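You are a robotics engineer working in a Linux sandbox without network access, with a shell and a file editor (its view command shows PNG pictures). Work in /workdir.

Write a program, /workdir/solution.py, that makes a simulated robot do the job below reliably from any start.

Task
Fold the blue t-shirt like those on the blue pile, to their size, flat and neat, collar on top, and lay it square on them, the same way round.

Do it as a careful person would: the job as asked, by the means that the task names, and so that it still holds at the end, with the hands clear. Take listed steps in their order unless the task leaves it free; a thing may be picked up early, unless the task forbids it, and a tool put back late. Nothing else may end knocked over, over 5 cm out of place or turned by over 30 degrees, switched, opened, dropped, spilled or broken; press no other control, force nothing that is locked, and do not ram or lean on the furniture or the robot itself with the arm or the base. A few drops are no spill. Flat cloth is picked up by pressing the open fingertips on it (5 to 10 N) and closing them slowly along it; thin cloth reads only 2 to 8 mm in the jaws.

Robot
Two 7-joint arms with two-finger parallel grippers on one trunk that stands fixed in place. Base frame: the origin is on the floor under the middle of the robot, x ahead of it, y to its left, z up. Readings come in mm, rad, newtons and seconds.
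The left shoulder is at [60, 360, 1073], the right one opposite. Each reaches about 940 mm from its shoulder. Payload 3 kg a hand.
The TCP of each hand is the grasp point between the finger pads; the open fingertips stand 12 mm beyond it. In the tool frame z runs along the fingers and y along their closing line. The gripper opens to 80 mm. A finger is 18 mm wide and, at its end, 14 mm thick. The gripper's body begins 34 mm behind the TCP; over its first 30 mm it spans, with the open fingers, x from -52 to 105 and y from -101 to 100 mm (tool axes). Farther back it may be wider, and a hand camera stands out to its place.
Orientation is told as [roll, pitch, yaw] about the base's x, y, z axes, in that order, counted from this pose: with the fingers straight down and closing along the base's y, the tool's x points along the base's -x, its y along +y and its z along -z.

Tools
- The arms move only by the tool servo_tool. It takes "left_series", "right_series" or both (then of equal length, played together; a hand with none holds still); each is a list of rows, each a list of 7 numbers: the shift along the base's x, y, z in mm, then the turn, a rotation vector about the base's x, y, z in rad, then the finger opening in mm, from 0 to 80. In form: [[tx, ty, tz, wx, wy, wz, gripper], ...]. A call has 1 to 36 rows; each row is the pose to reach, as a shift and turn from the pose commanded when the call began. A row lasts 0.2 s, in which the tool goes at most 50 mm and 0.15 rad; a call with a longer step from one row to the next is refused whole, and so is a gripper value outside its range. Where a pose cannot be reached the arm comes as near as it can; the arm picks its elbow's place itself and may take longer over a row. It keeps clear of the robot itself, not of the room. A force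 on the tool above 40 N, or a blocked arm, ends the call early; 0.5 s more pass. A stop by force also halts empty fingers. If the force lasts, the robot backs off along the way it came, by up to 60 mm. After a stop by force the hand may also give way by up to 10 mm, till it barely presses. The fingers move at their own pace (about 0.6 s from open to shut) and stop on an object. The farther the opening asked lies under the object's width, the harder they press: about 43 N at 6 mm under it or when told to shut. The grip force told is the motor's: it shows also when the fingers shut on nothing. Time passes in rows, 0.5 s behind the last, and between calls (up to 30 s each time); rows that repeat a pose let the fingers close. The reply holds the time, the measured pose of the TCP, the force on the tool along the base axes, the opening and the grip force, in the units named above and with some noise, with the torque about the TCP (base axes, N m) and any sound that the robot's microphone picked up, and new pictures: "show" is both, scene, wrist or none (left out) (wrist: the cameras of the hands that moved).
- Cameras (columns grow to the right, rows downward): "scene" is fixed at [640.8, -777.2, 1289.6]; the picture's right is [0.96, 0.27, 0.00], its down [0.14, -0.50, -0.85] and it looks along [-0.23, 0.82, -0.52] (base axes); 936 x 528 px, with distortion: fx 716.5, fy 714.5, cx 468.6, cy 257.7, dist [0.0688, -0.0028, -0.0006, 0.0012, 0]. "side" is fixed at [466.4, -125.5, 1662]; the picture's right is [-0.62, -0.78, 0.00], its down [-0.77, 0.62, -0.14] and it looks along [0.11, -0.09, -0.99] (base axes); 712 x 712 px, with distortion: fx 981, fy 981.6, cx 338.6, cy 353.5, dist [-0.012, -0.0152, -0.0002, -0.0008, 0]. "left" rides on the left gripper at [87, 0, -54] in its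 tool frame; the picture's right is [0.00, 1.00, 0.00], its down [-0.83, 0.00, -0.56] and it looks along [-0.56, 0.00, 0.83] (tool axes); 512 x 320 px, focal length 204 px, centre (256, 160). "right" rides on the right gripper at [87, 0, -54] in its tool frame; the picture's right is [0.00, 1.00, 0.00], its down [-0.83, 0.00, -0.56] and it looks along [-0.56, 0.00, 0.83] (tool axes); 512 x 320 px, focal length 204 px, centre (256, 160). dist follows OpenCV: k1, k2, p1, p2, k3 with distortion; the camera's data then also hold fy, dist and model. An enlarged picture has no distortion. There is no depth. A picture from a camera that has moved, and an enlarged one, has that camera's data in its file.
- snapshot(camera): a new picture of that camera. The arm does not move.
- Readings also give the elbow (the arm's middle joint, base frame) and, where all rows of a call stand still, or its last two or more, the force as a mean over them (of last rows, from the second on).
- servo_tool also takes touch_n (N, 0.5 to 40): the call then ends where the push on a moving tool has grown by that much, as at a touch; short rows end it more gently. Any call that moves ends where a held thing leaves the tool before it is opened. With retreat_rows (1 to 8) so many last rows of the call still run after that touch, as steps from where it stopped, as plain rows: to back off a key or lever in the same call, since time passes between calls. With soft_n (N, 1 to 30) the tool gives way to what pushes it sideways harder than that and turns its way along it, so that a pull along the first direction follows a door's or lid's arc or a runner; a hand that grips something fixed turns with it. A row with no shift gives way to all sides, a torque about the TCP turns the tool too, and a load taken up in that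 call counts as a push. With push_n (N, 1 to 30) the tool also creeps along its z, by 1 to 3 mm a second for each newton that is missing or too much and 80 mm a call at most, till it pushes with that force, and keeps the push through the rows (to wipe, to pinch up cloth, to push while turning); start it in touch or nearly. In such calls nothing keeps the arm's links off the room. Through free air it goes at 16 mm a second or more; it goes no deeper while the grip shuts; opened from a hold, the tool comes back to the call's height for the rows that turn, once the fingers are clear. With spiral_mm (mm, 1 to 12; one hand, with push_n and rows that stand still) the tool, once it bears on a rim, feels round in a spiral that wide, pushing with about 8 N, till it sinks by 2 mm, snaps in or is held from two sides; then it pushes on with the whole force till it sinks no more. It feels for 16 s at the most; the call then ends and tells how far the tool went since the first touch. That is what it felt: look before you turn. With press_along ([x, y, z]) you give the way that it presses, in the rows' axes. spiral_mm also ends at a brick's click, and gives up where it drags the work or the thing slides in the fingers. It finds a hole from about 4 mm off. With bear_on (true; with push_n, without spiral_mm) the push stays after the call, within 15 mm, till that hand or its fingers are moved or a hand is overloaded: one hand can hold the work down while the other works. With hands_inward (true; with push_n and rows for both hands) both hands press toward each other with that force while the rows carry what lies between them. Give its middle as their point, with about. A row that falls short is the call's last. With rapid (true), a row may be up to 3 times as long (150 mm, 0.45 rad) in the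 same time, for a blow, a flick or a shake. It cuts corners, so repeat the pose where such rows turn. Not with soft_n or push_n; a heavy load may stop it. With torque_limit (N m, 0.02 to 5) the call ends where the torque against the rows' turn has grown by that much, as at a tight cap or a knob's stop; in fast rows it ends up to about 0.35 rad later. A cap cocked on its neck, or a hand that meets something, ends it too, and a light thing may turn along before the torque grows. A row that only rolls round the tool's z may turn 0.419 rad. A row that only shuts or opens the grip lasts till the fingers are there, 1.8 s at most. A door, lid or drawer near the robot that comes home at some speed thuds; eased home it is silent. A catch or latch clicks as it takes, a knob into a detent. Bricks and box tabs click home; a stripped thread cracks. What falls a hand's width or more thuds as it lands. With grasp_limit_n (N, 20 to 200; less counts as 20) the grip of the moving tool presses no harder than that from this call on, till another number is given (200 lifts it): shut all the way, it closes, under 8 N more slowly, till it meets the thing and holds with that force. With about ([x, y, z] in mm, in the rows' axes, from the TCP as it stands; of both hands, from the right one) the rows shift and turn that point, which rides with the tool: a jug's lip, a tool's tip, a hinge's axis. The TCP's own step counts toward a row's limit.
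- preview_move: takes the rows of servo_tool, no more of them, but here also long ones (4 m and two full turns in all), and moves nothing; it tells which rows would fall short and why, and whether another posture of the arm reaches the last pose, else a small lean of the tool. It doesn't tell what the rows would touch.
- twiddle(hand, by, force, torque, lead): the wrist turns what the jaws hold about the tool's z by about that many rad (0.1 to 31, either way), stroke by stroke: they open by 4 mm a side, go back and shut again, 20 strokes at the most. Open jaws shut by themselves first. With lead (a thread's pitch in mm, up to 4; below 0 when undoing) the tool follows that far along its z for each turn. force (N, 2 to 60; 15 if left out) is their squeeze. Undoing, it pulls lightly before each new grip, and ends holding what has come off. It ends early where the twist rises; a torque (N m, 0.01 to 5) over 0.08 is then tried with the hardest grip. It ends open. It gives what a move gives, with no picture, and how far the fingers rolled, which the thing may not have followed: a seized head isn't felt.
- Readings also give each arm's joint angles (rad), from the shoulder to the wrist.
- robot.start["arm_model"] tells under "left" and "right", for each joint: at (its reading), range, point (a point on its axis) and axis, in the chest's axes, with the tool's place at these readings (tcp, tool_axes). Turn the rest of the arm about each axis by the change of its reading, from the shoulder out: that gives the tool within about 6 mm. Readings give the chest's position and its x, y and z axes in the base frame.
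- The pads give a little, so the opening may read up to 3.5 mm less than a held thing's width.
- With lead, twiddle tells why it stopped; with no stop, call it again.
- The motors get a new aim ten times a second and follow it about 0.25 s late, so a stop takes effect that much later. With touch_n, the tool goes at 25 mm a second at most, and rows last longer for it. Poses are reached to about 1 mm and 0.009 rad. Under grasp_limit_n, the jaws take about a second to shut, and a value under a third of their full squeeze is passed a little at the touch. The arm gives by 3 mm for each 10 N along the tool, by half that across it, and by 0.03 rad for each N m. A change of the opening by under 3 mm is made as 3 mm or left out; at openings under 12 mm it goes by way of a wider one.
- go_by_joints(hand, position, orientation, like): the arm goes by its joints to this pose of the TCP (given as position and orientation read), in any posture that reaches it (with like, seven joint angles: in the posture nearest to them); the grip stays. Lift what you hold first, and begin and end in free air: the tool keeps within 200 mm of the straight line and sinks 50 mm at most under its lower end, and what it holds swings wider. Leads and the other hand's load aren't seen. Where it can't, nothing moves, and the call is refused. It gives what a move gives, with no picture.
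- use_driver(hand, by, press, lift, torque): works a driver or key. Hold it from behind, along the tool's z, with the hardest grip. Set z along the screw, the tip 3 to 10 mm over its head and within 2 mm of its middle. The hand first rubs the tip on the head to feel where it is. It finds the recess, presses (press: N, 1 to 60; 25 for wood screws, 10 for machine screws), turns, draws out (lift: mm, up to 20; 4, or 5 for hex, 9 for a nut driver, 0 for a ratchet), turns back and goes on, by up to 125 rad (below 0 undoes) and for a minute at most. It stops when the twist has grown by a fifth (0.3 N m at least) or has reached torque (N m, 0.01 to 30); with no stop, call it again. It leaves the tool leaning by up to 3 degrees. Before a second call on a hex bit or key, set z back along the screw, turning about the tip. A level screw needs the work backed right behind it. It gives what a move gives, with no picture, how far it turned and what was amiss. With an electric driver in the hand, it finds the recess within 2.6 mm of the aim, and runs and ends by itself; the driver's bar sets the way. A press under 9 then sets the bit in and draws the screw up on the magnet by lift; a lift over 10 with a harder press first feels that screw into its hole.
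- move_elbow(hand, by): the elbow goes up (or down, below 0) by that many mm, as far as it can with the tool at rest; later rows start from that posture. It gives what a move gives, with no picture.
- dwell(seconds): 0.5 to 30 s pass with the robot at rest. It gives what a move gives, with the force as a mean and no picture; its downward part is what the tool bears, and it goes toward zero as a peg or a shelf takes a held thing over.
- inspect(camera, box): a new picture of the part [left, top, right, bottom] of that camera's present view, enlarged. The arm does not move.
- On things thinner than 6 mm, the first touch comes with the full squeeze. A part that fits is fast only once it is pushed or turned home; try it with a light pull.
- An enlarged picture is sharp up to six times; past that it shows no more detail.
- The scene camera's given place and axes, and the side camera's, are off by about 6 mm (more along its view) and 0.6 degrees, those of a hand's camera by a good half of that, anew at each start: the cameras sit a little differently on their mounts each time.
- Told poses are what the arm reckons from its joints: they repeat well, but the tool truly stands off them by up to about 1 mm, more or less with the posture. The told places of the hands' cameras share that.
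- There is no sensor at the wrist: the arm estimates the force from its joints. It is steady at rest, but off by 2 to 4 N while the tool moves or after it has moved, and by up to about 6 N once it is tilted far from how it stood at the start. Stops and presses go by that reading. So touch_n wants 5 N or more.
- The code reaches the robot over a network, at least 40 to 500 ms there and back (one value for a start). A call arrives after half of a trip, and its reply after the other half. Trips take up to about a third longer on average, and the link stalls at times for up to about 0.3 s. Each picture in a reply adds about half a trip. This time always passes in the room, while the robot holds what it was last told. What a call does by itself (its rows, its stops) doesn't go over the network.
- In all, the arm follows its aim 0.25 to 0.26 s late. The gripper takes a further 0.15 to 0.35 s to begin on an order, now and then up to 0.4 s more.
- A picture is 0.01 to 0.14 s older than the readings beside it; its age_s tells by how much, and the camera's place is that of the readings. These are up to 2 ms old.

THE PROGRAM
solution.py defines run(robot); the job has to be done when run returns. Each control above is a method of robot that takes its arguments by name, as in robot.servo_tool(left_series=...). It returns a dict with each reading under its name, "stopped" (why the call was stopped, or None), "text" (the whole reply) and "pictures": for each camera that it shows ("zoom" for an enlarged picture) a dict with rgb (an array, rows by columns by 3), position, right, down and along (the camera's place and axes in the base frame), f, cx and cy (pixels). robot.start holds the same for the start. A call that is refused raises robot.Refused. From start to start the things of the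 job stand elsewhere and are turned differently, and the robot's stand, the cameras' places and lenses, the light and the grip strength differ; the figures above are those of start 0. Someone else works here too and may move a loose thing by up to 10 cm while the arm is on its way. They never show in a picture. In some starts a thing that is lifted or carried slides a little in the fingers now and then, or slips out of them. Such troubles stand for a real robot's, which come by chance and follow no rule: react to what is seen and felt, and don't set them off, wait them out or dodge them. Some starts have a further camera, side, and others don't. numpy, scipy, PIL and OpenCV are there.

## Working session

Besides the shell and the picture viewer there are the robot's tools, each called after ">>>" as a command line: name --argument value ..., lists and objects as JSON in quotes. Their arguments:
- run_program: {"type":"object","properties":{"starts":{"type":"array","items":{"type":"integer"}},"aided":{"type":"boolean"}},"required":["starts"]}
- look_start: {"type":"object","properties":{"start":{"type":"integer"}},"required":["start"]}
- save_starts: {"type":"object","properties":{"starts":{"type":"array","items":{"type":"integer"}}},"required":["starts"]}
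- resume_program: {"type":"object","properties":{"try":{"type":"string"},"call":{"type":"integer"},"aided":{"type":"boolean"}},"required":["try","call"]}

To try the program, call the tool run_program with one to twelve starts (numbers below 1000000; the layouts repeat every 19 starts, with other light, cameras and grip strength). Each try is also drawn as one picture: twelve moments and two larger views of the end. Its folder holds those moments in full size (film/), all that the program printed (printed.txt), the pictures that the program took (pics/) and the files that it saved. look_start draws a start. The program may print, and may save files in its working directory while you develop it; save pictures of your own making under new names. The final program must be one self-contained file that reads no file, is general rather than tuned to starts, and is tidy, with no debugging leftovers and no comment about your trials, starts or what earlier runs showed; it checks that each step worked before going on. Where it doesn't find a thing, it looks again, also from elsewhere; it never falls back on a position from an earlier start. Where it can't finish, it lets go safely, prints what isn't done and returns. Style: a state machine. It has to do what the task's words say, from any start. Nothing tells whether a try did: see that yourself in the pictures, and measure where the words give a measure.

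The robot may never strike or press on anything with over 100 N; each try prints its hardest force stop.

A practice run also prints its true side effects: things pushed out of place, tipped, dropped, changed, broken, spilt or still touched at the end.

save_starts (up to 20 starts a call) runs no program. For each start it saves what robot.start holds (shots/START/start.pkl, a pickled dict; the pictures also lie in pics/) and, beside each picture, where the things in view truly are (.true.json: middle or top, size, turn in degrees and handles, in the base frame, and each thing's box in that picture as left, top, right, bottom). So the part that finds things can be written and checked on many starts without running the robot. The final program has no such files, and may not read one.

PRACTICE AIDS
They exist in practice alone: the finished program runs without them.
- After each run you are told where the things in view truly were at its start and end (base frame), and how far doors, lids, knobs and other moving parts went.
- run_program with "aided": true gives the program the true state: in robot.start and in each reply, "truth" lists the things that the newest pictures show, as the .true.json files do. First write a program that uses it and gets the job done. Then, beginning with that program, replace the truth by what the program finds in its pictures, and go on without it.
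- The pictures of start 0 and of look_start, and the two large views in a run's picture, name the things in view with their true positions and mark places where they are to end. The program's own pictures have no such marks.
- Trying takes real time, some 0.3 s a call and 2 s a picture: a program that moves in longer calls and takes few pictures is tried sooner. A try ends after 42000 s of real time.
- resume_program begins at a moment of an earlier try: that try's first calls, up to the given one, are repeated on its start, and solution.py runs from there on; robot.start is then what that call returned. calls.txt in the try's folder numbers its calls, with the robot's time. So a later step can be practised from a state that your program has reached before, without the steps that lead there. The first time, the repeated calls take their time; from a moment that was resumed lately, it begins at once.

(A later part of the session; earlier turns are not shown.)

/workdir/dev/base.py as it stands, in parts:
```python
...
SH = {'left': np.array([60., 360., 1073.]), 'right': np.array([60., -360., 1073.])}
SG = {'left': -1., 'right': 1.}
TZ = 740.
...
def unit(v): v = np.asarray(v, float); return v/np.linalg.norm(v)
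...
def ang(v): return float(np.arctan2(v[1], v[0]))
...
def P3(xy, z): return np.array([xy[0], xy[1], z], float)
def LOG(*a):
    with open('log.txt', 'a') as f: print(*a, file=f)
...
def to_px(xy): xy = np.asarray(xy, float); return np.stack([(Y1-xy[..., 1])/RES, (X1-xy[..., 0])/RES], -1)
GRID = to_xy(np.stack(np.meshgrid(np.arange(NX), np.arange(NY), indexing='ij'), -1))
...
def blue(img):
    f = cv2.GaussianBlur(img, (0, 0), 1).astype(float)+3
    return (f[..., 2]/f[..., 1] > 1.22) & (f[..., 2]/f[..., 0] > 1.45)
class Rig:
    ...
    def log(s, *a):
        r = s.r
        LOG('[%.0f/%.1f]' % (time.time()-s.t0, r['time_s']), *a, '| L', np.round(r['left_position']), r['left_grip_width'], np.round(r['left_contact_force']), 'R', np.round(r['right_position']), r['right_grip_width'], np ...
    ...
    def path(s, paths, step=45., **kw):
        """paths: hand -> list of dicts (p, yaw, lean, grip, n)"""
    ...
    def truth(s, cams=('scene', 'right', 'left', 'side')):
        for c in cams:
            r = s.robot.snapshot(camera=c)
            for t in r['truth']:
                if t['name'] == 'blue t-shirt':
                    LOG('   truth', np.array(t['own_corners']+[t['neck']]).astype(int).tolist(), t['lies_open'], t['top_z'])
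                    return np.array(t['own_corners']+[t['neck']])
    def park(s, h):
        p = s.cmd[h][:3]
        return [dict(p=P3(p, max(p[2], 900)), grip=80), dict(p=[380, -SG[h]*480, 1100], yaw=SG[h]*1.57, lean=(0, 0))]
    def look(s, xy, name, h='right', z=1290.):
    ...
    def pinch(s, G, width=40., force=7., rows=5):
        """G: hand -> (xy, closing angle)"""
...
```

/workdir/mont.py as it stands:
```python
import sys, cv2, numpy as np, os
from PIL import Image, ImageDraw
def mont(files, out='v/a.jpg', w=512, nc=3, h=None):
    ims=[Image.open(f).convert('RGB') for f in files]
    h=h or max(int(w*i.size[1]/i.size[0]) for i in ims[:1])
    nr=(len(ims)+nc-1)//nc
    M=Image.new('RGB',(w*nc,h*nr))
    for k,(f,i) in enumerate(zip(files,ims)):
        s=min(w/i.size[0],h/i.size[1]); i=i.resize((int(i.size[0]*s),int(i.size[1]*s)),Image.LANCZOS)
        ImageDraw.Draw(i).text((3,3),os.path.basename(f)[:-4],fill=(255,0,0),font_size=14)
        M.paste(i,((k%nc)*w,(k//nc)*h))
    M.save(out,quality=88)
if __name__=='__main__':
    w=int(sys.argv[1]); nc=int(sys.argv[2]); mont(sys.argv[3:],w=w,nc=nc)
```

```bash
cd /workdir; ls runs/006_start8; cat runs/006_start1/log.txt | cut -c1-150; grep -hE 'var|hang len|!!|pinched' runs/006_start{8,15,13}/log.txt | cut -c1-150
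cat > tops.py <<'E'
import sys,glob,cv2,numpy as np,os
# tops.py scale ncols files...: crops around the shirt
def crop(f,S=500):
    im=cv2.imread(f); g=cv2.GaussianBlur(im,(0,0),1).astype(float)+3
    gr=(g[...,1]/g[...,0]>1.1)&(g[...,1]/g[...,2]>1.2)
    gr=cv2.morphologyEx(gr.astype('u1'),cv2.MORPH_OPEN,np.ones((9,9),'u1'))
    r,c=np.nonzero(gr); r1=int(np.percentile(r,99.5))+70; c0=int(np.percentile(c,0.5))-60
    im=cv2.copyMakeBorder(im,300,300,300,300,0)
    return im[r1-S+40+300:r1+300,c0+300:c0+S+300]
w=int(sys.argv[1]); nc=int(sys.argv[2]); fs=sys.argv[3:]
h=int(w*460/500); nr=(len(fs)+nc-1)//nc; M=np.zeros((nr*h,nc*w,3),'u1')
for k,f in enumerate(fs):
    t=cv2.resize(crop(f),(w,h),interpolation=cv2.INTER_AREA); cv2.putText(t,f.split('start',1)[1].replace('top_','')[:-4],(3,14),0,.5,(0,0,255),1)
    M[k//nc*h:k//nc*h+h,k%nc*w:k%nc*w+w]=t
cv2.imwrite('v/a.jpg',M,[1,88])
E
python3 tops.py 420 4 runs/006_start*/top*.jpg
```

```text
calls.txt
film
film.png
log.txt
pics
printed.txt
solution.py
top_01_start.jpg
top_02_laid.jpg
top_03_laid.jpg
top_04_laid.jpg
xe 330.0 yc -207.0 var 0
   truth [[517, -144, 743], [575, -122, 742], [595, -193, 741], [542, -7, 741], [621, -98, 742]] 0.22 805.0
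[24/17.0] touch right | L [ 380.  479. 1100.] 80.0 [-2. -1.  0.] R [548. -32. 766.] 40.0 [-0.  1.  2.]
[107/24.9] pinched | L [ 380.  479. 1100.] 80.0 [-1. -0.  0.] R [548. -31. 764.] 7.0 [ 1. -0.  7.]
   !! stopped in row 4 (right hand): the held thing left the tool; the commanded pose is now the measured one
[119/26.4] hang | L [ 381.  479. 1100.] 80.0 [-0. -1. -1.] R [548. -31. 890.] 0.0 [-0.  0.  1.]
[123/29.6] look | L [ 360.  193. 1130.] 80.0 [-1.  1. -1.] R [548. -31. 890.] 0.0 [-0. -0.  1.]
   truth [[515, -141, 742], [575, -119, 742], [594, -193, 741], [540, 1, 742], [621, -96, 742]] 0.23 803.0
hang length 148.5
[128/39.8] laid | L [ 380.  480. 1100.] 80.0 [0. 0. 0.] R [ 350. -207.  900.] 60.3 [ 0.  0. -0.]
   truth [[515, -141, 742], [575, -119, 742], [594, -193, 741], [540, 1, 742], [621, -96, 742]] 0.23 803.0
tip [ 681.5 -109. ] [-0.92862876 -0.37101027]
[152/50.1] touch right | L [ 380.  480. 1100.] 80.0 [ 0.  1. -0.] R [ 659. -118.  761.] 40.0 [-1.  2.  3.]
[177/53.2] pinched | L [ 380.  480. 1100.] 80.0 [ 0.  1. -1.] R [ 658. -118.  759.] 3.8 [-1.  1.  7.]
[208/57.8] hang | L [ 380.  480. 1100.] 80.0 [ 0.  0. -1.] R [ 560. -208. 1438.] 3.8 [-0.  1.  0.]
[218/60.2] look | L [ 360.  193. 1130.] 80.0 [-1.  0.  0.] R [ 559. -207. 1437.] 3.8 [0. 0. 1.]
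   truth [[569, -166, 1028], [564, -248, 986], [614, -188, 1140], [486, -182, 1283], [572, -176, 1385]] 0.11 1441.0
hang length 451.0999999999999
[271/71.2] laid | L [ 380.  480. 1100.] 80.0 [-1. -1. -1.] R [ 349. -208.  897.] 60.1 [-0.  2.  1.]
   truth [[657, -170, 742], [745, -257, 742], [638, -174, 785], [398, -167, 741], [386, -173, 749]] 0.35 792.0
tip [ 750.5 -265. ] [-0.9367832   0.34991032]
[289/83.0] touch right | L [ 380.  480. 1100.] 80.0 [-1.  0. -2.] R [ 727. -257.  755.] 40.0 [0. 1. 2.]
[310/86.7] pinched | L [ 380.  480. 1100.] 80.0 [-1.  0. -2.] R [ 727. -256.  755.] 3.6 [-2.  0.  7.]
[334/91.2] hang | L [ 380.  479. 1100.] 80.0 [-1.  0. -2.] R [ 559. -208. 1437.] 3.6 [ 0.  1. -1.]
[342/93.7] look | L [ 359.  193. 1130.] 80.0 [-1.  0.  0.] R [ 559. -207. 1436.] 3.6 [0. 1. 1.]
   truth [[515, -171, 1166], [565, -198, 1424], [518, -176, 1103], [583, -122, 946], [540, -313, 1015]] 0.12 1440.0
hang length 490.4000000000001
[388/105.2] laid | L [ 380.  479. 1100.] 80.0 [-1. -1.  1.] R [ 349. -208.  897.] 59.5 [0. 0. 0.]
   truth [[500, -184, 742], [336, -199, 754], [511, -227, 741], [748, -134, 744], [645, -285, 742]] 0.51 804.0
tip [ 752.  -140.5] [-0.87420882 -0.48555013]
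xe 330.0 yc -107.0 var 0
[61/18.4] pinched | L [ 380.  480. 1100.] 80.1 [ 1. -0. -3.] R [513.  -9. 764.] 3.4 [1. 3. 6.]
hang length 326.4000000000001
[242/52.9] pinched | L [ 379.  480. 1100.] 80.1 [-0. -2. -2.] R [ 646. -170.  755.] 4.9 [-0.  1.  7.]
hang length 490.0
[374/85.0] pinched | L [ 379.  480. 1100.] 80.1 [ 0. -1. -1.] R [ 687. -125.  759.] 3.9 [-1.  2.  7.]
hang length 503.20000000000005
xe 229.0 yc -7.0 var 1
[100/22.5] pinched | L [ 380.  480. 1100.] 80.0 [-1.  1. -0.] R [406. 102. 761.] 7.6 [ 0. -1.  7.]
hang length 337.29999999999995
[271/51.8] pinched | L [ 380.  480. 1100.] 80.0 [1. 1. 1.] R [561.  13. 755.] 3.2 [-1.  0.  8.]
hang length 495.0
[412/80.4] pinched | L [ 380.  480. 1100.] 80.0 [ 2.  1. -1.] R [585. -14. 756.] 3.5 [-0. -1.  7.]
hang length 492.4000000000001
xe 380.0 yc -207.0 var 0
[89/23.6] pinched | L [ 380.  480. 1100.] 80.1 [-1. -0.  0.] R [ 633. -118.  764.] 3.1 [-2.  0.  7.]
hang length 328.0
[284/59.7] pinched | L [ 380.  480. 1099.] 80.1 [-1. -1. -0.] R [ 662. -287.  758.] 7.3 [-3.  0.  7.]
hang length 466.5
[475/96.3] pinched | L [ 380.  480. 1099.] 80.1 [-0. -1.  0.] R [ 715. -221.  757.] 7.7 [-0.  0.  7.]
hang length 494.5999999999999
```

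View /workdir/v/a.jpg

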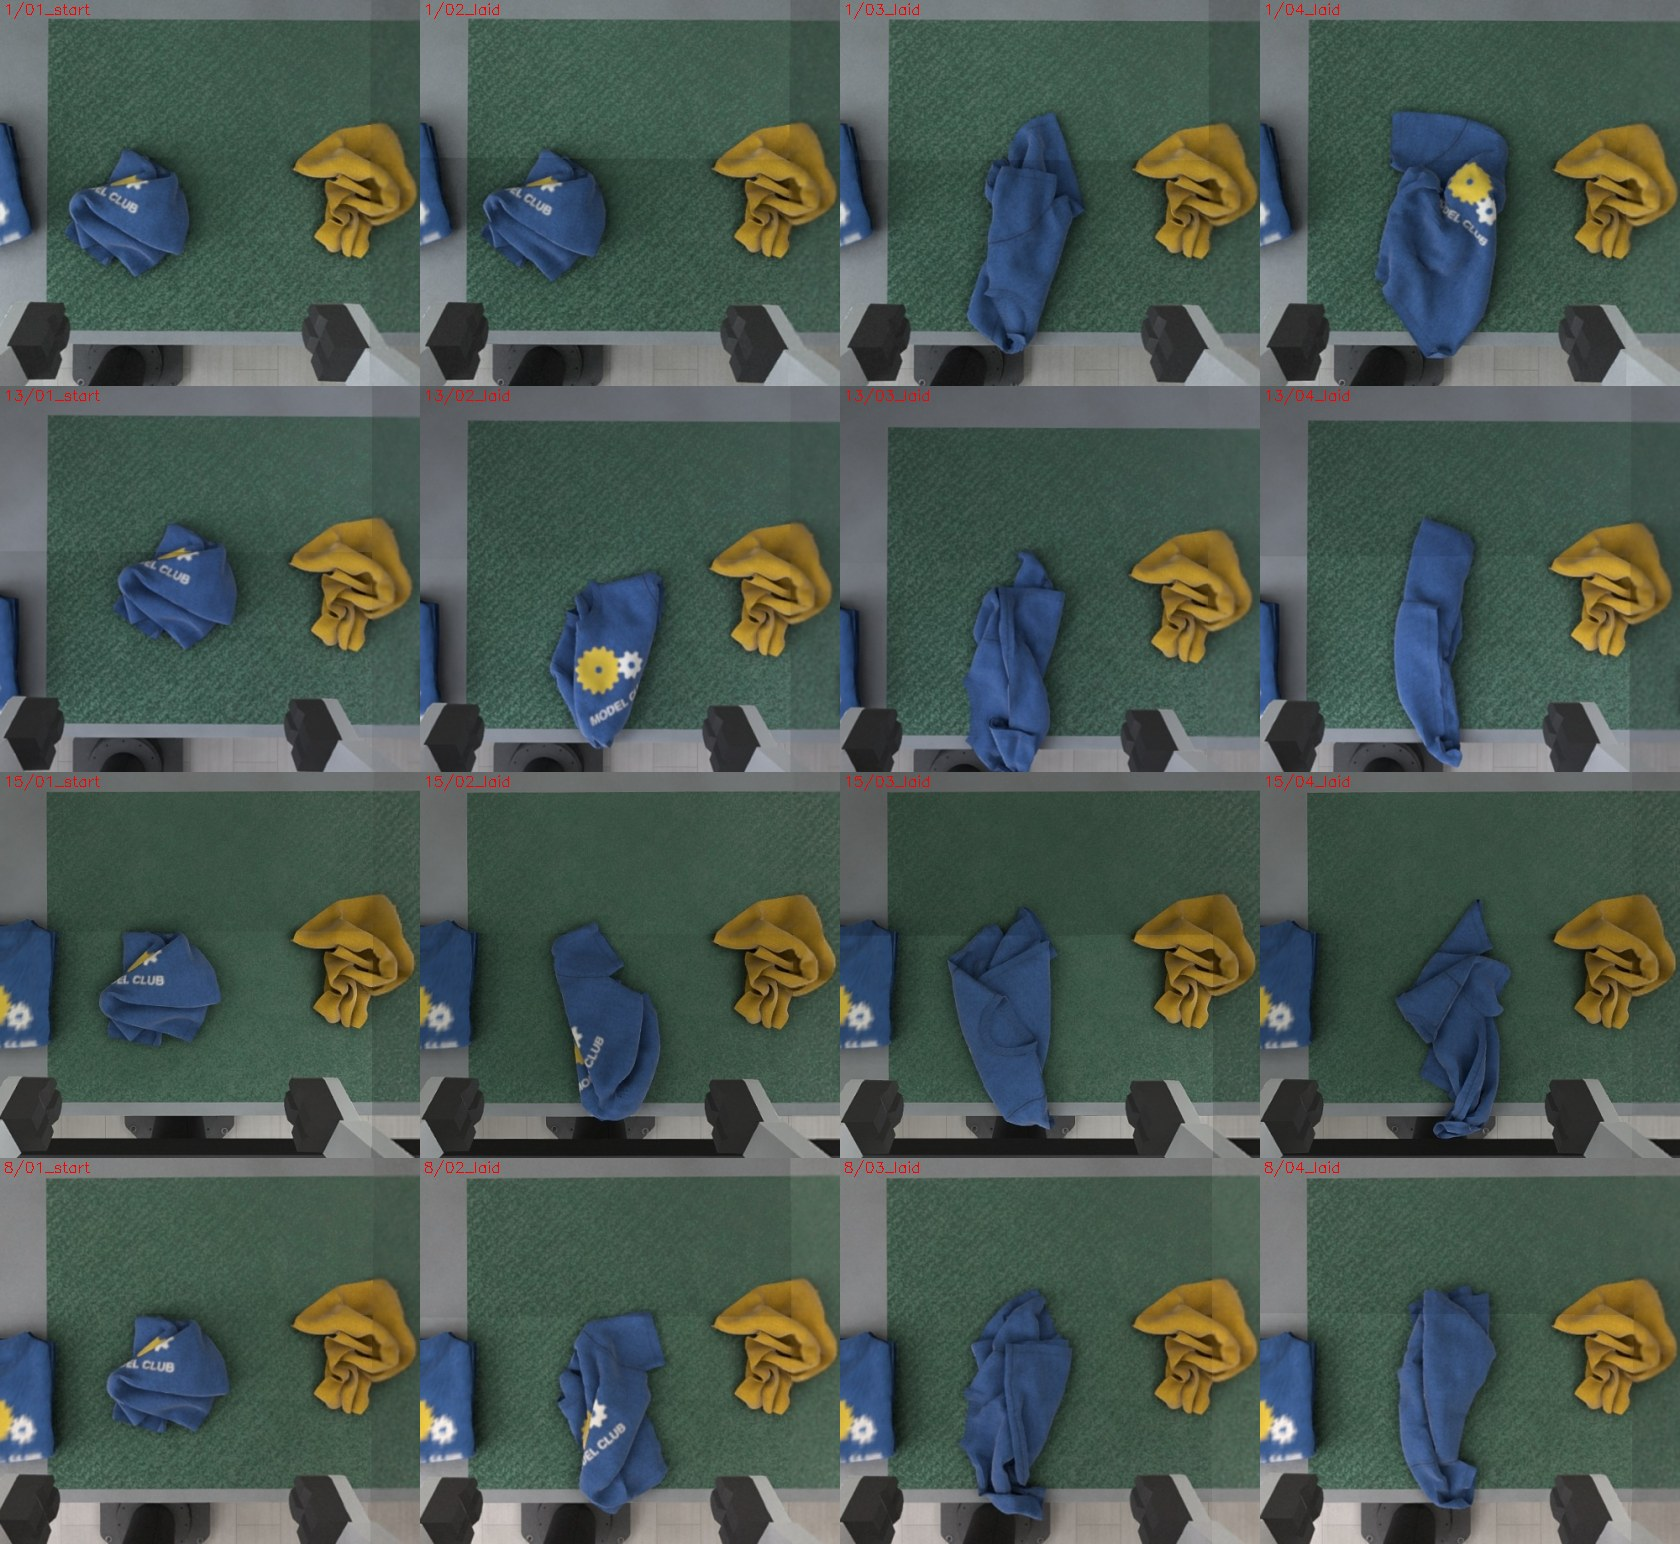

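```bash
cd /workdir; grep -h truth runs/006_start{8,15,13}/log.txt | awk '$NF>1000' ; python3 mont.py 440 4 $(for s in 1 8 15 13; do ls runs/006_start$s/pics/*left.png | tail -2; done)
```

```text
   truth [[531, -113, 1269], [563, -79, 1189], [610, -152, 1109], [488, -134, 1251], [652, -29, 1193]] 0.14 1443.0
   truth [[526, -116, 946], [625, -79, 1108], [573, -115, 1411], [573, -105, 993], [607, -14, 1230]] 0.11 1437.0
   truth [[550, -172, 1091], [561, -146, 933], [590, -77, 973], [564, -102, 1427], [569, -54, 1200]] 0.13 1439.0
   truth [[472, -49, 1295], [486, -100, 1218], [529, -26, 1099], [403, -41, 1252], [462, -21, 1162]] 0.12 1445.0
   truth [[439, -30, 941], [479, 39, 1102], [482, -7, 1432], [444, 44, 973], [499, -17, 1203]] 0.1 1438.0
   truth [[482, -6, 1435], [422, 75, 1188], [428, -78, 944], [439, -90, 1099], [425, 24, 1179]] 0.12 1448.0
   truth [[587, -176, 1264], [649, -174, 1186], [617, -259, 1110], [547, -229, 1251], [718, -175, 1192]] 0.13 1444.0
   truth [[591, -225, 971], [663, -145, 1093], [633, -228, 1363], [611, -163, 1067], [659, -141, 1324]] 0.09 1440.0
   truth [[629, -212, 1426], [664, -245, 1152], [549, -191, 942], [553, -206, 1117], [617, -259, 1010]] 0.11 1443.0
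```

View /workdir/v/a.jpg

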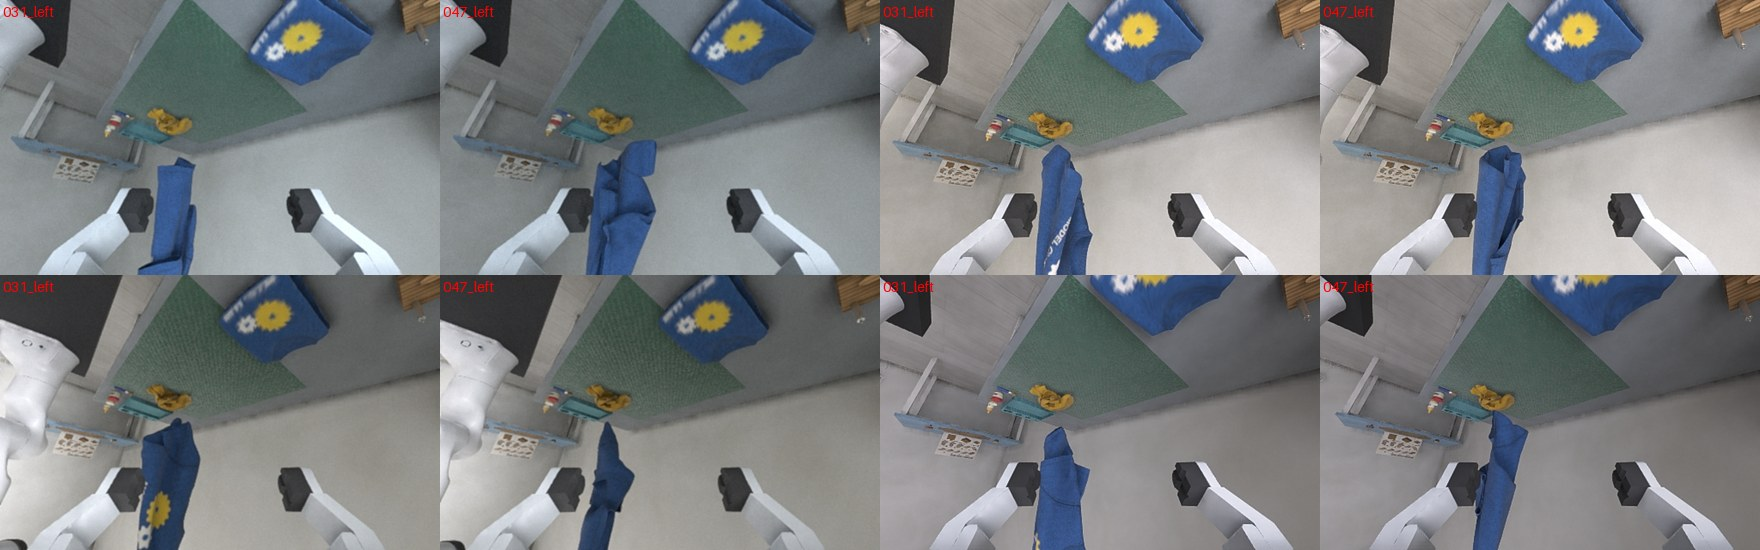

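```bash
cd /workdir
cat >> dev/base.py <<'E'
def blob(img, near):
    lab, n = ndi.label(ndi.binary_opening(blue(img), iterations=2)); px = to_px(near).astype(int)
    dist = ndi.distance_transform_edt(lab == 0, return_indices=True)[1]
    return lab == lab[dist[0][px[1], px[0]], dist[1][px[1], px[0]]]
def tail(m, d):
    pts = GRID[m]; tip = pts[np.argmax(pts @ d)]
    return tip, unit(pts[np.linalg.norm(pts-tip, axis=1) < 50].mean(0)-tip)
E
cat > dev/e5.py <<'E'
def lay2(g, cy, span, x0, x1, depth, shake=0, name=''):
    def W(x, z, sp=span, **k): return {h: [dict(p=[x, cy-SG[h]*sp/2, z], **k)] for h in SH}
    def seq(*ws): return {h: sum((w[h] for w in ws), []) for h in SH}
    top = TZ+depth+60
    if shake == 1:
        g.path(seq(*[W(x0-60, top+dz, sp=span-s, step=140) for dz, s in ((90, 40), (90, 40), (0, 0), (0, 0), (90, 40), (90, 40), (0, 0), (0, 0), (0, 0))]), rapid=True)
    if shake == 2:
        g.path(seq(W(x0-60, top+80, sp=span-200), W(x0-60, top+80, sp=span)))
    g.log('stretched'); g.truth(('scene', 'side', 'left', 'right'))
    run = x0-x1-60
    g.path(seq(W(x0, top), W(x0, top, n=3), W(x0-20, TZ+depth-5, step=30), W(x0-60, TZ+depth-35, step=30), W(x1+10, TZ+max(25, depth-35-run), step=35), W(x1, 762, step=25), {h: [dict(grip=40)] for h in SH}, W(x1, 762, n=2), W(x1, 880)))
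    g.log('laid'+name)
def run(robot):
    g = Rig(robot)
    T = {t['name']: t for t in robot.start['truth']}
    C = np.array(T['blue t-shirt']['own_corners']); c = np.array(T['blue t-shirt']['centre'])
    yel = np.array(T['yellow cloth']['centre']); xe = round((yel[0]-6)/50)*50-270; yc = yel[1]+305
    var = int(abs(c[0])) % 3
    LOG('xe', xe, 'yc', yc, 'var', var)
    g.path({'left': g.park('left')})
    mid = np.array([xe+200, yc])
    img = g.look(mid, 'start'); h = 'right'
    tip, d = tail(blob(img, c[:2]), np.array([1., 0]))
    for it in range(2):
        g.pinch({h: (tip+d*22, ang(d))})
        p = g.cmd[h][:3]; end = np.array([xe+110, yc-200])
        g.path({h: [dict(p=P3(p, 1000), lean='free'), dict(p=P3(end+[0, 380], 1320), yaw=0.5, lean='free'), dict(n=2), dict(p=P3(end+[0, 340], 1230), lean='free'), dict(p=P3(end, 900), lean='free', step=35)]}); g.log('dragged')
        if it == 0:
            g.path({h: [dict(p=P3(end, 800)), dict(grip=60), dict(n=2), dict(p=P3(end, 900))]})
            img = g.look(mid, 'rope')
        else:
            img = g.look([xe+120, yc+130], 'held', 'left', 1200)
        tip, d = tail(blob(img, end+[0, 150]), np.array([0, 1.])); LOG('tip', tip, d)
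    L = np.linalg.norm(tip+d*22-end)+135; LOG('L', L)
    g.pinch({'left': (tip+d*22, ang(d))})
    span = min(L-20, 465)
    x0 = xe+300
    g.path({h: [dict(p=P3(g.cmd[h], 1000)), dict(p=[x0-60, yc-SG[h]*span/2, 1130], lean='free')] for h in SH})
    lay2(g, yc-20, span, x0, xe+40, 300, var)
    g.path({'left': g.park('left')})
    img = g.look(mid, 'diag'); C = g.C[:, :2]
    A = [C[4]+(C[i]-C[4])*0.55 for i in (2, 3)]; A.sort(key=lambda a: -a[1])
    e = A[0]-A[1]; LOG('sh dist', np.linalg.norm(e))
    g.pinch({'left': (A[0], ang(e)+np.pi/2), 'right': (A[1], ang(e)+np.pi/2)})
    span = 250; x0 = xe+400
    g.path({h: [dict(p=P3(g.cmd[h], 1000), lean='free'), dict(p=[x0-60, yc-SG[h]*span/2, 1200], yaw=SG[h]*np.pi/2, lean='free')] for h in SH})
    lay2(g, yc, span, x0, xe+50, 370, var)
    g.path({'left': g.park('left')})
    g.look(mid, 'flat')
E
cat dev/base.py dev/e5.py > solution.py
```

```text
(no output)
```

>>> run_program --starts '[1,5,6,8,9,14,15,18]' --aided true

```text
start 1: the program ran to its end; ended at 134 s after 46 calls; force stops 0; side effects: none; picture: runs/007_start1/film.png
truly, at the start (base frame, mm): blue t-shirt middle [570.0, -127.0, 762.0], its own corners (two of the hem, then the upper outer ends) [[517.0, -144.0, 743.0], [575.0, -122.0, 742.0], [595.0, -193.0, 741.0], [542.0, -7.0, 741.0]], the middle of its top edge [621.0, -98.0, 742.0], 22% lying open; yellow cloth middle [606.0, -517.0, 761.0], its own corners [[540.0, -456.0, 741.0], [494.0, -518.0, 761.0], [712.0, -594.0, 743.0], [651.0, -405.0, 743.0]], 24% lying open; folded blue t-shirt middle [610.0, 154.0, 771.0], turned -74.0 degrees; folded blue t-shirt middle [620.0, 165.0, 750.0], turned -76.0 degrees
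truly, at the end (base frame, mm): blue t-shirt middle [399.0, -287.0, 748.0], its own corners (two of the hem, then the upper outer ends) [[456.0, -398.0, 745.0], [341.0, -486.0, 742.0], [557.0, -290.0, 756.0], [398.0, -102.0, 741.0]], the middle of its top edge [371.0, -127.0, 746.0], 47% lying open; red tail fin middle [428.0, 412.0, 768.0], turned -82.0 degrees; wing thumb nut middle [508.0, 432.0, 746.0], turned -90.0 degrees; red pilot middle [438.0, 322.0, 758.0], turned -90.0 degrees; wing thumb nut middle [508.0, 372.0, 746.0], turned -90.0 degrees; brass sleeve middle [578.0, 432.0, 762.0], turned -90.0 degrees; brass sleeve middle [578.0, 382.0, 762.0], turned -90.0 degrees; blue pilot middle [578.0, 322.0, 758.0], turned -90.0 degrees; wooden propeller middle [644.0, 382.0, 768.0], turned -90.0 degrees; wing strut middle [690.0, 439.0, 792.0], turned -90.0 degrees; wing strut middle [690.0, 401.0, 792.0], turned -90.0 degrees

start 5: the program ran to its end; ended at 141 s after 48 calls; force stops 0; side effects: none; picture: runs/007_start5/film.png
truly, at the start (base frame, mm): blue t-shirt middle [550.0, -214.0, 762.0], its own corners (two of the hem, then the upper outer ends) [[496.0, -228.0, 743.0], [555.0, -209.0, 742.0], [570.0, -281.0, 741.0], [528.0, -93.0, 742.0]], the middle of its top edge [601.0, -189.0, 742.0], 22% lying open; folded blue t-shirt middle [516.0, 126.0, 771.0], turned -110.0 degrees; wing strut middle [690.0, 325.0, 792.0], turned -90.0 degrees; folded blue t-shirt middle [525.0, 129.0, 750.0], turned -113.0 degrees; wing strut middle [690.0, 363.0, 792.0], turned -90.0 degrees; blue pilot middle [578.0, 322.0, 758.0], turned -90.0 degrees; wooden propeller middle [644.0, 382.0, 768.0], turned -90.0 degrees;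 wing strut middle [690.0, 401.0, 792.0], turned -90.0 degrees; strut block middle [668.0, 382.0, 755.0], turned -90.0 degrees; brass sleeve middle [578.0, 382.0, 762.0], turned -90.0 degrees; wing strut middle [690.0, 439.0, 792.0], turned -90.0 degrees; yellow cloth middle [605.0, -517.0, 761.0], its own corners [[540.0, -456.0, 741.0], [494.0, -518.0, 761.0], [712.0, -594.0, 743.0], [651.0, -406.0, 743.0]], 24% lying open; wing thumb nut middle [508.0, 372.0, 746.0], turned -90.0 degrees; red pilot middle [438.0, 322.0, 758.0], turned -90.0 degrees; brass sleeve middle [578.0, 432.0, 762.0], turned -90.0 degrees
truly, at the end (base frame, mm): blue t-shirt middle [397.0, -270.0, 749.0], its own corners (two of the hem, then the upper outer ends) [[439.0, -377.0, 746.0], [348.0, -488.0, 750.0], [582.0, -251.0, 749.0], [353.0, -93.0, 741.0]], the middle of its top edge [374.0, -105.0, 750.0], 49% lying open; black engine middle [403.0, 532.0, 757.0], turned -96.0 degrees; red tail fin middle [428.0, 412.0, 768.0], turned -82.0 degrees; wing thumb nut middle [508.0, 432.0, 746.0], turned -90.0 degrees; red pilot middle [438.0, 322.0, 758.0], turned -90.0 degrees; wing thumb nut middle [508.0, 372.0, 746.0], turned -90.0 degrees; brass sleeve middle [578.0, 432.0, 762.0], turned -90.0 degrees; brass sleeve middle [578.0, 382.0, 762.0], turned -90.0 degrees; biplane fuselage middle [568.0, 627.0, 812.0], turned -90.0 degrees; blue pilot middle [578.0, 322.0, 758.0], turned -90.0 degrees; wooden propeller middle [644.0, 382.0, 768.0], turned -90.0 degrees; wing strut middle [690.0, 439.0, 792.0], turned -90.0 degrees; wing strut middle [690.0, 401.0, 792.0], turned -90.0 degrees

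start 6: the program ran to its end; ended at 136 s after 48 calls; force stops 0; side effects: none; picture: runs/007_start6/film.png
truly, at the start (base frame, mm): blue t-shirt middle [505.0, 0.0, 762.0], its own corners (two of the hem, then the upper outer ends) [[450.0, -8.0, 743.0], [510.0, 4.0, 742.0], [519.0, -69.0, 741.0], [495.0, 123.0, 741.0]], the middle of its top edge [559.0, 21.0, 742.0], 22% lying open; yellow cloth middle [556.0, -367.0, 761.0], its own corners [[490.0, -306.0, 741.0], [444.0, -368.0, 761.0], [662.0, -444.0, 743.0], [601.0, -255.0, 743.0]], 24% lying open; folded blue t-shirt middle [579.0, 271.0, 771.0], turned -62.0 degrees; folded blue t-shirt middle [585.0, 276.0, 750.0], turned -64.0 degrees; wing strut middle [640.0, 475.0, 792.0], turned -90.0 degrees; wing strut middle [640.0, 513.0, 792.0], turned -90.0 degrees; blue pilot middle [528.0, 472.0, 758.0], turned -90.0 degrees; wooden propeller middle [594.0, 532.0, 768.0], turned -90.0 degrees; wing strut middle [640.0, 551.0, 792.0], turned -90.0 degrees; brass sleeve middle [528.0, 532.0, 762.0], turned -90.0 degrees; strut block middle [618.0, 532.0, 755.0], turned -90.0 degrees; red pilot middle [388.0, 472.0, 758.0], turned -90.0 degrees; wing strut middle [640.0, 589.0, 792.0], turned -90.0 degrees; wing thumb nut middle [458.0, 522.0, 746.0], turned -90.0 degrees; brass sleeve middle [528.0, 582.0, 762.0], turned -90.0 degrees
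truly, at the end (base frame, mm): blue t-shirt middle [478.0, -170.0, 756.0], its own corners (two of the hem, then the upper outer ends) [[599.0, -103.0, 742.0], [676.0, -156.0, 742.0], [573.0, -236.0, 744.0], [445.0, -81.0, 741.0]], the middle of its top edge [409.0, -204.0, 751.0], 36% lying open; red pilot middle [388.0, 472.0, 758.0], turned -90.0 degrees; red tail fin middle [378.0, 562.0, 768.0], turned -82.0 degrees; wing thumb nut middle [458.0, 522.0, 746.0], turned -90.0 degrees; brass sleeve middle [528.0, 532.0, 762.0], turned -90.0 degrees; blue pilot middle [528.0, 472.0, 758.0], turned -90.0 degrees; wing thumb nut middle [458.0, 582.0, 746.0], turned -90.0 degrees; brass sleeve middle [528.0, 582.0, 762.0], turned -90.0 degrees; wooden propeller middle [594.0, 532.0, 768.0], turned -90.0 degrees; black engine middle [353.0, 682.0, 757.0], turned -96.0 degrees; wing strut middle [640.0, 475.0, 792.0], turned -90.0 degrees; wing strut middle [640.0, 513.0, 792.0], turned -90.0 degrees; wing strut middle [640.0, 551.0, 792.0], turned -90.0 degrees; wing strut middle [640.0, 589.0, 792.0], turned -90.0 degrees; strut block middle [618.0, 532.0, 755.0], turned -90.0 degrees; folded blue t-shirt middle [579.0, 271.0, 771.0], turned -62.0 degrees

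start 8: the program ran to its end; ended at 135 s after 49 calls; force stops 0; side effects: none; picture: runs/007_start8/film.png
truly, at the start (base frame, mm): blue t-shirt middle [568.0, -89.0, 762.0], its own corners (two of the hem, then the upper outer ends) [[525.0, -124.0, 743.0], [571.0, -83.0, 742.0], [616.0, -141.0, 741.0], [497.0, 11.0, 742.0]], the middle of its top edge [604.0, -44.0, 742.0], 22% lying open; folded blue t-shirt middle [525.0, 198.0, 771.0], turned -86.0 degrees; folded blue t-shirt middle [537.0, 204.0, 750.0], turned -89.0 degrees; wing strut middle [690.0, 425.0, 792.0], turned -90.0 degrees; blue pilot middle [578.0, 422.0, 758.0], turned -90.0 degrees; wing strut middle [690.0, 463.0, 792.0], turned -90.0 degrees; yellow cloth middle [606.0, -417.0, 761.0], its own corners [[540.0, -356.0, 741.0], [494.0, -418.0, 761.0], [712.0, -494.0, 743.0], [651.0, -305.0, 743.0]], 24% lying open; wooden propeller middle [644.0, 482.0, 768.0], turned -90.0 degrees; wing strut middle [690.0, 501.0, 792.0], turned -90.0 degrees; strut block middle [668.0, 482.0, 755.0], turned -90.0 degrees; brass sleeve middle [578.0, 482.0, 762.0], turned -90.0 degrees; red pilot middle [438.0, 422.0, 758.0], turned -90.0 degrees; wing thumb nut middle [508.0, 472.0, 746.0], turned -90.0 degrees; wing strut middle [690.0, 539.0, 792.0], turned -90.0 degrees; brass sleeve middle [578.0, 532.0, 762.0], turned -90.0 degrees
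truly, at the end (base frame, mm): blue t-shirt middle [404.0, -81.0, 750.0], its own corners (two of the hem, then the upper outer ends) [[330.0, -258.0, 740.0], [403.0, -262.0, 743.0], [558.0, -70.0, 751.0], [462.0, -30.0, 741.0]], the middle of its top edge [393.0, 114.0, 742.0], 48% lying open; red tail fin middle [428.0, 512.0, 768.0], turned -82.0 degrees; red pilot middle [438.0, 422.0, 758.0], turned -90.0 degrees; wing thumb nut middle [508.0, 472.0, 746.0], turned -90.0 degrees; black engine middle [403.0, 632.0, 757.0], turned -96.0 degrees; wing thumb nut middle [508.0, 532.0, 746.0], turned -90.0 degrees; brass sleeve middle [578.0, 482.0, 762.0], turned -90.0 degrees; brass sleeve middle [578.0, 532.0, 762.0], turned -90.0 degrees; blue pilot middle [578.0, 422.0, 758.0], turned -90.0 degrees; wooden propeller middle [644.0, 482.0, 768.0], turned -90.0 degrees; wing strut middle [690.0, 463.0, 792.0], turned -90.0 degrees; wing strut middle [690.0, 501.0, 792.0], turned -90.0 degrees; wing strut middle [690.0, 425.0, 792.0], turned -90.0 degrees; wing strut middle [690.0, 539.0, 792.0], turned -90.0 degrees; strut block middle [668.0, 482.0, 755.0], turned -90.0 degrees

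start 9: the program ran to its end; ended at 115 s after 49 calls; force stops 1, the hardest at 49 N; side effects: none; picture: runs/007_start9/film.png
truly, at the start (base frame, mm): blue t-shirt middle [538.0, 11.0, 762.0], its own corners (two of the hem, then the upper outer ends) [[488.0, -14.0, 743.0], [542.0, 17.0, 742.0], [573.0, -50.0, 741.0], [490.0, 125.0, 742.0]], the middle of its top edge [583.0, 48.0, 742.0], 22% lying open; folded blue t-shirt middle [628.0, 299.0, 771.0], turned -63.0 degrees; yellow cloth middle [605.0, -317.0, 761.0], its own corners [[540.0, -256.0, 741.0], [494.0, -318.0, 761.0], [712.0, -394.0, 743.0], [651.0, -205.0, 743.0]], 24% lying open; folded blue t-shirt middle [635.0, 304.0, 750.0], turned -66.0 degrees; red pilot middle [438.0, 522.0, 758.0], turned -90.0 degrees; blue pilot middle [578.0, 522.0, 758.0], turned -90.0 degrees; wing strut middle [690.0, 525.0, 792.0], turned -90.0 degrees; wing thumb nut middle [508.0, 572.0, 746.0], turned -90.0 degrees; brass sleeve middle [578.0, 582.0, 762.0], turned -90.0 degrees; wing strut middle [690.0, 563.0, 792.0], turned -90.0 degrees; wooden propeller middle [644.0, 582.0, 768.0], turned -90.0 degrees; red tail fin middle [428.0, 612.0, 768.0], turned -82.0 degrees
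truly, at the end (base frame, mm): blue t-shirt middle [400.0, -82.0, 751.0], its own corners (two of the hem, then the upper outer ends) [[328.0, -268.0, 741.0], [448.0, -281.0, 742.0], [574.0, 36.0, 742.0], [421.0, -3.0, 741.0]], the middle of its top edge [373.0, 75.0, 754.0], 49% lying open; red pilot middle [438.0, 522.0, 758.0], turned -90.0 degrees; red tail fin middle [428.0, 612.0, 768.0], turned -82.0 degrees; wing thumb nut middle [508.0, 572.0, 746.0], turned -90.0 degrees; blue pilot middle [578.0, 522.0, 758.0], turned -90.0 degrees; brass sleeve middle [578.0, 582.0, 762.0], turned -90.0 degrees; wing thumb nut middle [508.0, 632.0, 746.0], turned -90.0 degrees; brass sleeve middle [578.0, 632.0, 762.0], turned -90.0 degrees; wooden propeller middle [644.0, 582.0, 768.0], turned -90.0 degrees; wing strut middle [690.0, 525.0, 792.0], turned -90.0 degrees; wing strut middle [690.0, 563.0, 792.0], turned -90.0 degrees

start 14: the program ran to its end; ended at 126 s after 49 calls; force stops 0; side effects: none; picture: runs/007_start14/film.png
truly, at the start (base frame, mm): blue t-shirt middle [475.0, 61.0, 762.0], its own corners (two of the hem, then the upper outer ends) [[426.0, 36.0, 743.0], [479.0, 67.0, 742.0], [511.0, 1.0, 741.0], [426.0, 174.0, 741.0]], the middle of its top edge [519.0, 98.0, 742.0], 22% lying open; folded blue t-shirt middle [386.0, 326.0, 771.0], turned -98.0 degrees; folded blue t-shirt middle [396.0, 322.0, 750.0], turned -101.0 degrees; wing strut middle [590.0, 525.0, 792.0], turned -90.0 degrees; yellow cloth middle [505.0, -317.0, 761.0], its own corners [[440.0, -256.0, 741.0], [394.0, -318.0, 761.0], [612.0, -394.0, 743.0], [551.0, -205.0, 743.0]], 24% lying open; wing strut middle [590.0, 563.0, 792.0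], turned -90.0 degrees; blue pilot middle [478.0, 522.0, 758.0], turned -90.0 degrees; wooden propeller middle [544.0, 582.0, 768.0], turned -90.0 degrees; wing strut middle [590.0, 601.0, 792.0], turned -90.0 degrees; brass sleeve middle [478.0, 582.0, 762.0], turned -90.0 degrees; strut block middle [568.0, 582.0, 755.0], turned -90.0 degrees; wing thumb nut middle [408.0, 572.0, 746.0], turned -90.0 degrees; wing strut middle [590.0, 639.0, 792.0], turned -90.0 degrees; brass sleeve middle [478.0, 632.0, 762.0], turned -90.0 degrees
truly, at the end (base frame, mm): blue t-shirt middle [470.0, 109.0, 758.0], its own corners (two of the hem, then the upper outer ends) [[604.0, 117.0, 741.0], [614.0, 31.0, 753.0], [388.0, 116.0, 775.0], [555.0, 151.0, 741.0]], the middle of its top edge [357.0, 187.0, 742.0], 37% lying open; red pilot middle [338.0, 522.0, 758.0], turned -90.0 degrees; blue pilot middle [478.0, 522.0, 758.0], turned -90.0 degrees; folded blue t-shirt middle [386.0, 326.0, 771.0], turned -98.0 degrees; wing thumb nut middle [408.0, 572.0, 746.0], turned -90.0 degrees; brass sleeve middle [478.0, 582.0, 762.0], turned -90.0 degrees; wing strut middle [590.0, 525.0, 792.0], turned -90.0 degrees; red tail fin middle [328.0, 612.0, 768.0], turned -82.0 degrees; wooden propeller middle [544.0, 582.0, 768.0], turned -90.0 degrees; folded blue t-shirt middle [396.0, 322.0, 750.0], turned -101.0 degrees; wing strut middle [590.0, 563.0, 792.0], turned -90.0 degrees; brass sleeve middle [478.0, 632.0, 762.0], turned -90.0 degrees; wing thumb nut middle [408.0, 632.0, 746.0], turned -90.0 degrees; wing strut middle [590.0, 601.0, 792.0], turned -90.0 degrees; wing strut middle [590.0, 639.0, 792.0], turned -90.0 degrees; strut block middle [568.0, 582.0, 755.0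], turned -90.0 degrees

start 15: the program ran to its end; ended at 146 s after 49 calls; force stops 0; side effects: none; picture: runs/007_start15/film.png
truly, at the start (base frame, mm): blue t-shirt middle [469.0, 26.0, 762.0], its own corners (two of the hem, then the upper outer ends) [[429.0, -12.0, 743.0], [471.0, 33.0, 742.0], [520.0, -22.0, 741.0], [390.0, 121.0, 741.0]], the middle of its top edge [501.0, 74.0, 742.0], 22% lying open; folded blue t-shirt middle [473.0, 300.0, 771.0], turned -90.0 degrees; folded blue t-shirt middle [483.0, 303.0, 750.0], turned -92.0 degrees; yellow cloth middle [505.0, -317.0, 761.0], its own corners [[440.0, -256.0, 741.0], [394.0, -318.0, 761.0], [612.0, -394.0, 743.0], [551.0, -205.0, 743.0]], 24% lying open; wing strut middle [590.0, 525.0, 792.0], turned -90.0 degrees; blue pilot middle [478.0, 522.0, 758.0], turned -90.0 degrees; wing strut middle [590.0, 563.0, 792.0], turned -90.0 degrees; wooden propeller middle [544.0, 582.0, 768.0], turned -90.0 degrees; brass sleeve middle [478.0, 582.0, 762.0], turned -90.0 degrees; wing thumb nut middle [408.0, 572.0, 746.0], turned -90.0 degrees; wing strut middle [590.0, 601.0, 792.0], turned -90.0 degrees; strut block middle [568.0, 582.0, 755.0], turned -90.0 degrees
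truly, at the end (base frame, mm): blue t-shirt middle [457.0, 89.0, 758.0], its own corners (two of the hem, then the upper outer ends) [[575.0, 135.0, 742.0], [609.0, 62.0, 742.0], [459.0, 160.0, 741.0], [334.0, 114.0, 741.0]], the middle of its top edge [292.0, 118.0, 755.0], 35% lying open; red pilot middle [338.0, 522.0, 758.0], turned -90.0 degrees; blue pilot middle [478.0, 522.0, 758.0], turned -90.0 degrees; wing thumb nut middle [408.0, 572.0, 746.0], turned -90.0 degrees; brass sleeve middle [478.0, 582.0, 762.0], turned -90.0 degrees; red tail fin middle [328.0, 612.0, 768.0], turned -82.0 degrees; wing strut middle [590.0, 525.0, 792.0], turned -90.0 degrees; wooden propeller middle [544.0, 582.0, 768.0], turned -90.0 degrees; wing strut middle [590.0, 563.0, 792.0], turned -90.0 degrees; brass sleeve middle [478.0, 632.0, 762.0], turned -90.0 degrees; wing thumb nut middle [408.0, 632.0, 746.0], turned -90.0 degrees; folded blue t-shirt middle [473.0, 300.0, 771.0], turned -90.0 degrees; wing strut middle [590.0, 601.0, 792.0], turned -90.0 degrees; folded blue t-shirt middle [483.0, 303.0, 750.0], turned -92.0 degrees; wing strut middle [590.0, 639.0, 792.0], turned -90.0 degrees; strut block middle [568.0, 582.0, 755.0], turned -90.0 degrees

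start 18: the program ran to its end; ended at 147 s after 49 calls; force stops 0; side effects: none; picture: runs/007_start18/film.png
truly, at the start (base frame, mm): blue t-shirt middle [452.0, 21.0, 762.0], its own corners (two of the hem, then the upper outer ends) [[401.0, -1.0, 743.0], [457.0, 27.0, 742.0], [483.0, -42.0, 741.0], [412.0, 137.0, 741.0]], the middle of its top edge [499.0, 54.0, 742.0], 22% lying open; folded blue t-shirt middle [480.0, 290.0, 771.0], turned -95.0 degrees; folded blue t-shirt middle [490.0, 288.0, 750.0], turned -98.0 degrees; yellow cloth middle [556.0, -367.0, 761.0], its own corners [[490.0, -306.0, 741.0], [444.0, -368.0, 761.0], [662.0, -444.0, 743.0], [601.0, -255.0, 743.0]], 24% lying open; wing strut middle [640.0, 475.0, 792.0], turned -90.0 degrees; blue pilot middle [528.0, 472.0, 758.0], turned -90.0 degrees; red pilot middle [388.0, 472.0, 758.0], turned -90.0 degrees; wing strut middle [640.0, 513.0, 792.0], turned -90.0 degrees; wooden propeller middle [594.0, 532.0, 768.0], turned -90.0 degrees
truly, at the end (base frame, mm): blue t-shirt middle [524.0, -180.0, 755.0], its own corners (two of the hem, then the upper outer ends) [[660.0, -189.0, 742.0], [652.0, -261.0, 742.0], [408.0, -248.0, 764.0], [617.0, -104.0, 743.0]], the middle of its top edge [432.0, -99.0, 742.0], 40% lying open; red pilot middle [388.0, 472.0, 758.0], turned -90.0 degrees; red tail fin middle [378.0, 562.0, 768.0], turned -82.0 degrees; wing thumb nut middle [458.0, 522.0, 746.0], turned -90.0 degrees; brass sleeve middle [528.0, 532.0, 762.0], turned -90.0 degrees; blue pilot middle [528.0, 472.0, 758.0], turned -90.0 degrees; wing thumb nut middle [458.0, 582.0, 746.0], turned -90.0 degrees; brass sleeve middle [528.0, 582.0,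 762.0], turned -90.0 degrees; wooden propeller middle [594.0, 532.0, 768.0], turned -90.0 degrees; folded blue t-shirt middle [480.0, 290.0, 771.0], turned -95.0 degrees; black engine middle [353.0, 682.0, 757.0], turned -96.0 degrees; wing strut middle [640.0, 475.0, 792.0], turned -90.0 degrees; wing strut middle [640.0, 513.0, 792.0], turned -90.0 degrees; wing strut middle [640.0, 551.0, 792.0], turned -90.0 degrees; folded blue t-shirt middle [490.0, 288.0, 750.0], turned -98.0 degrees; wing strut middle [640.0, 589.0, 792.0], turned -90.0 degrees
```

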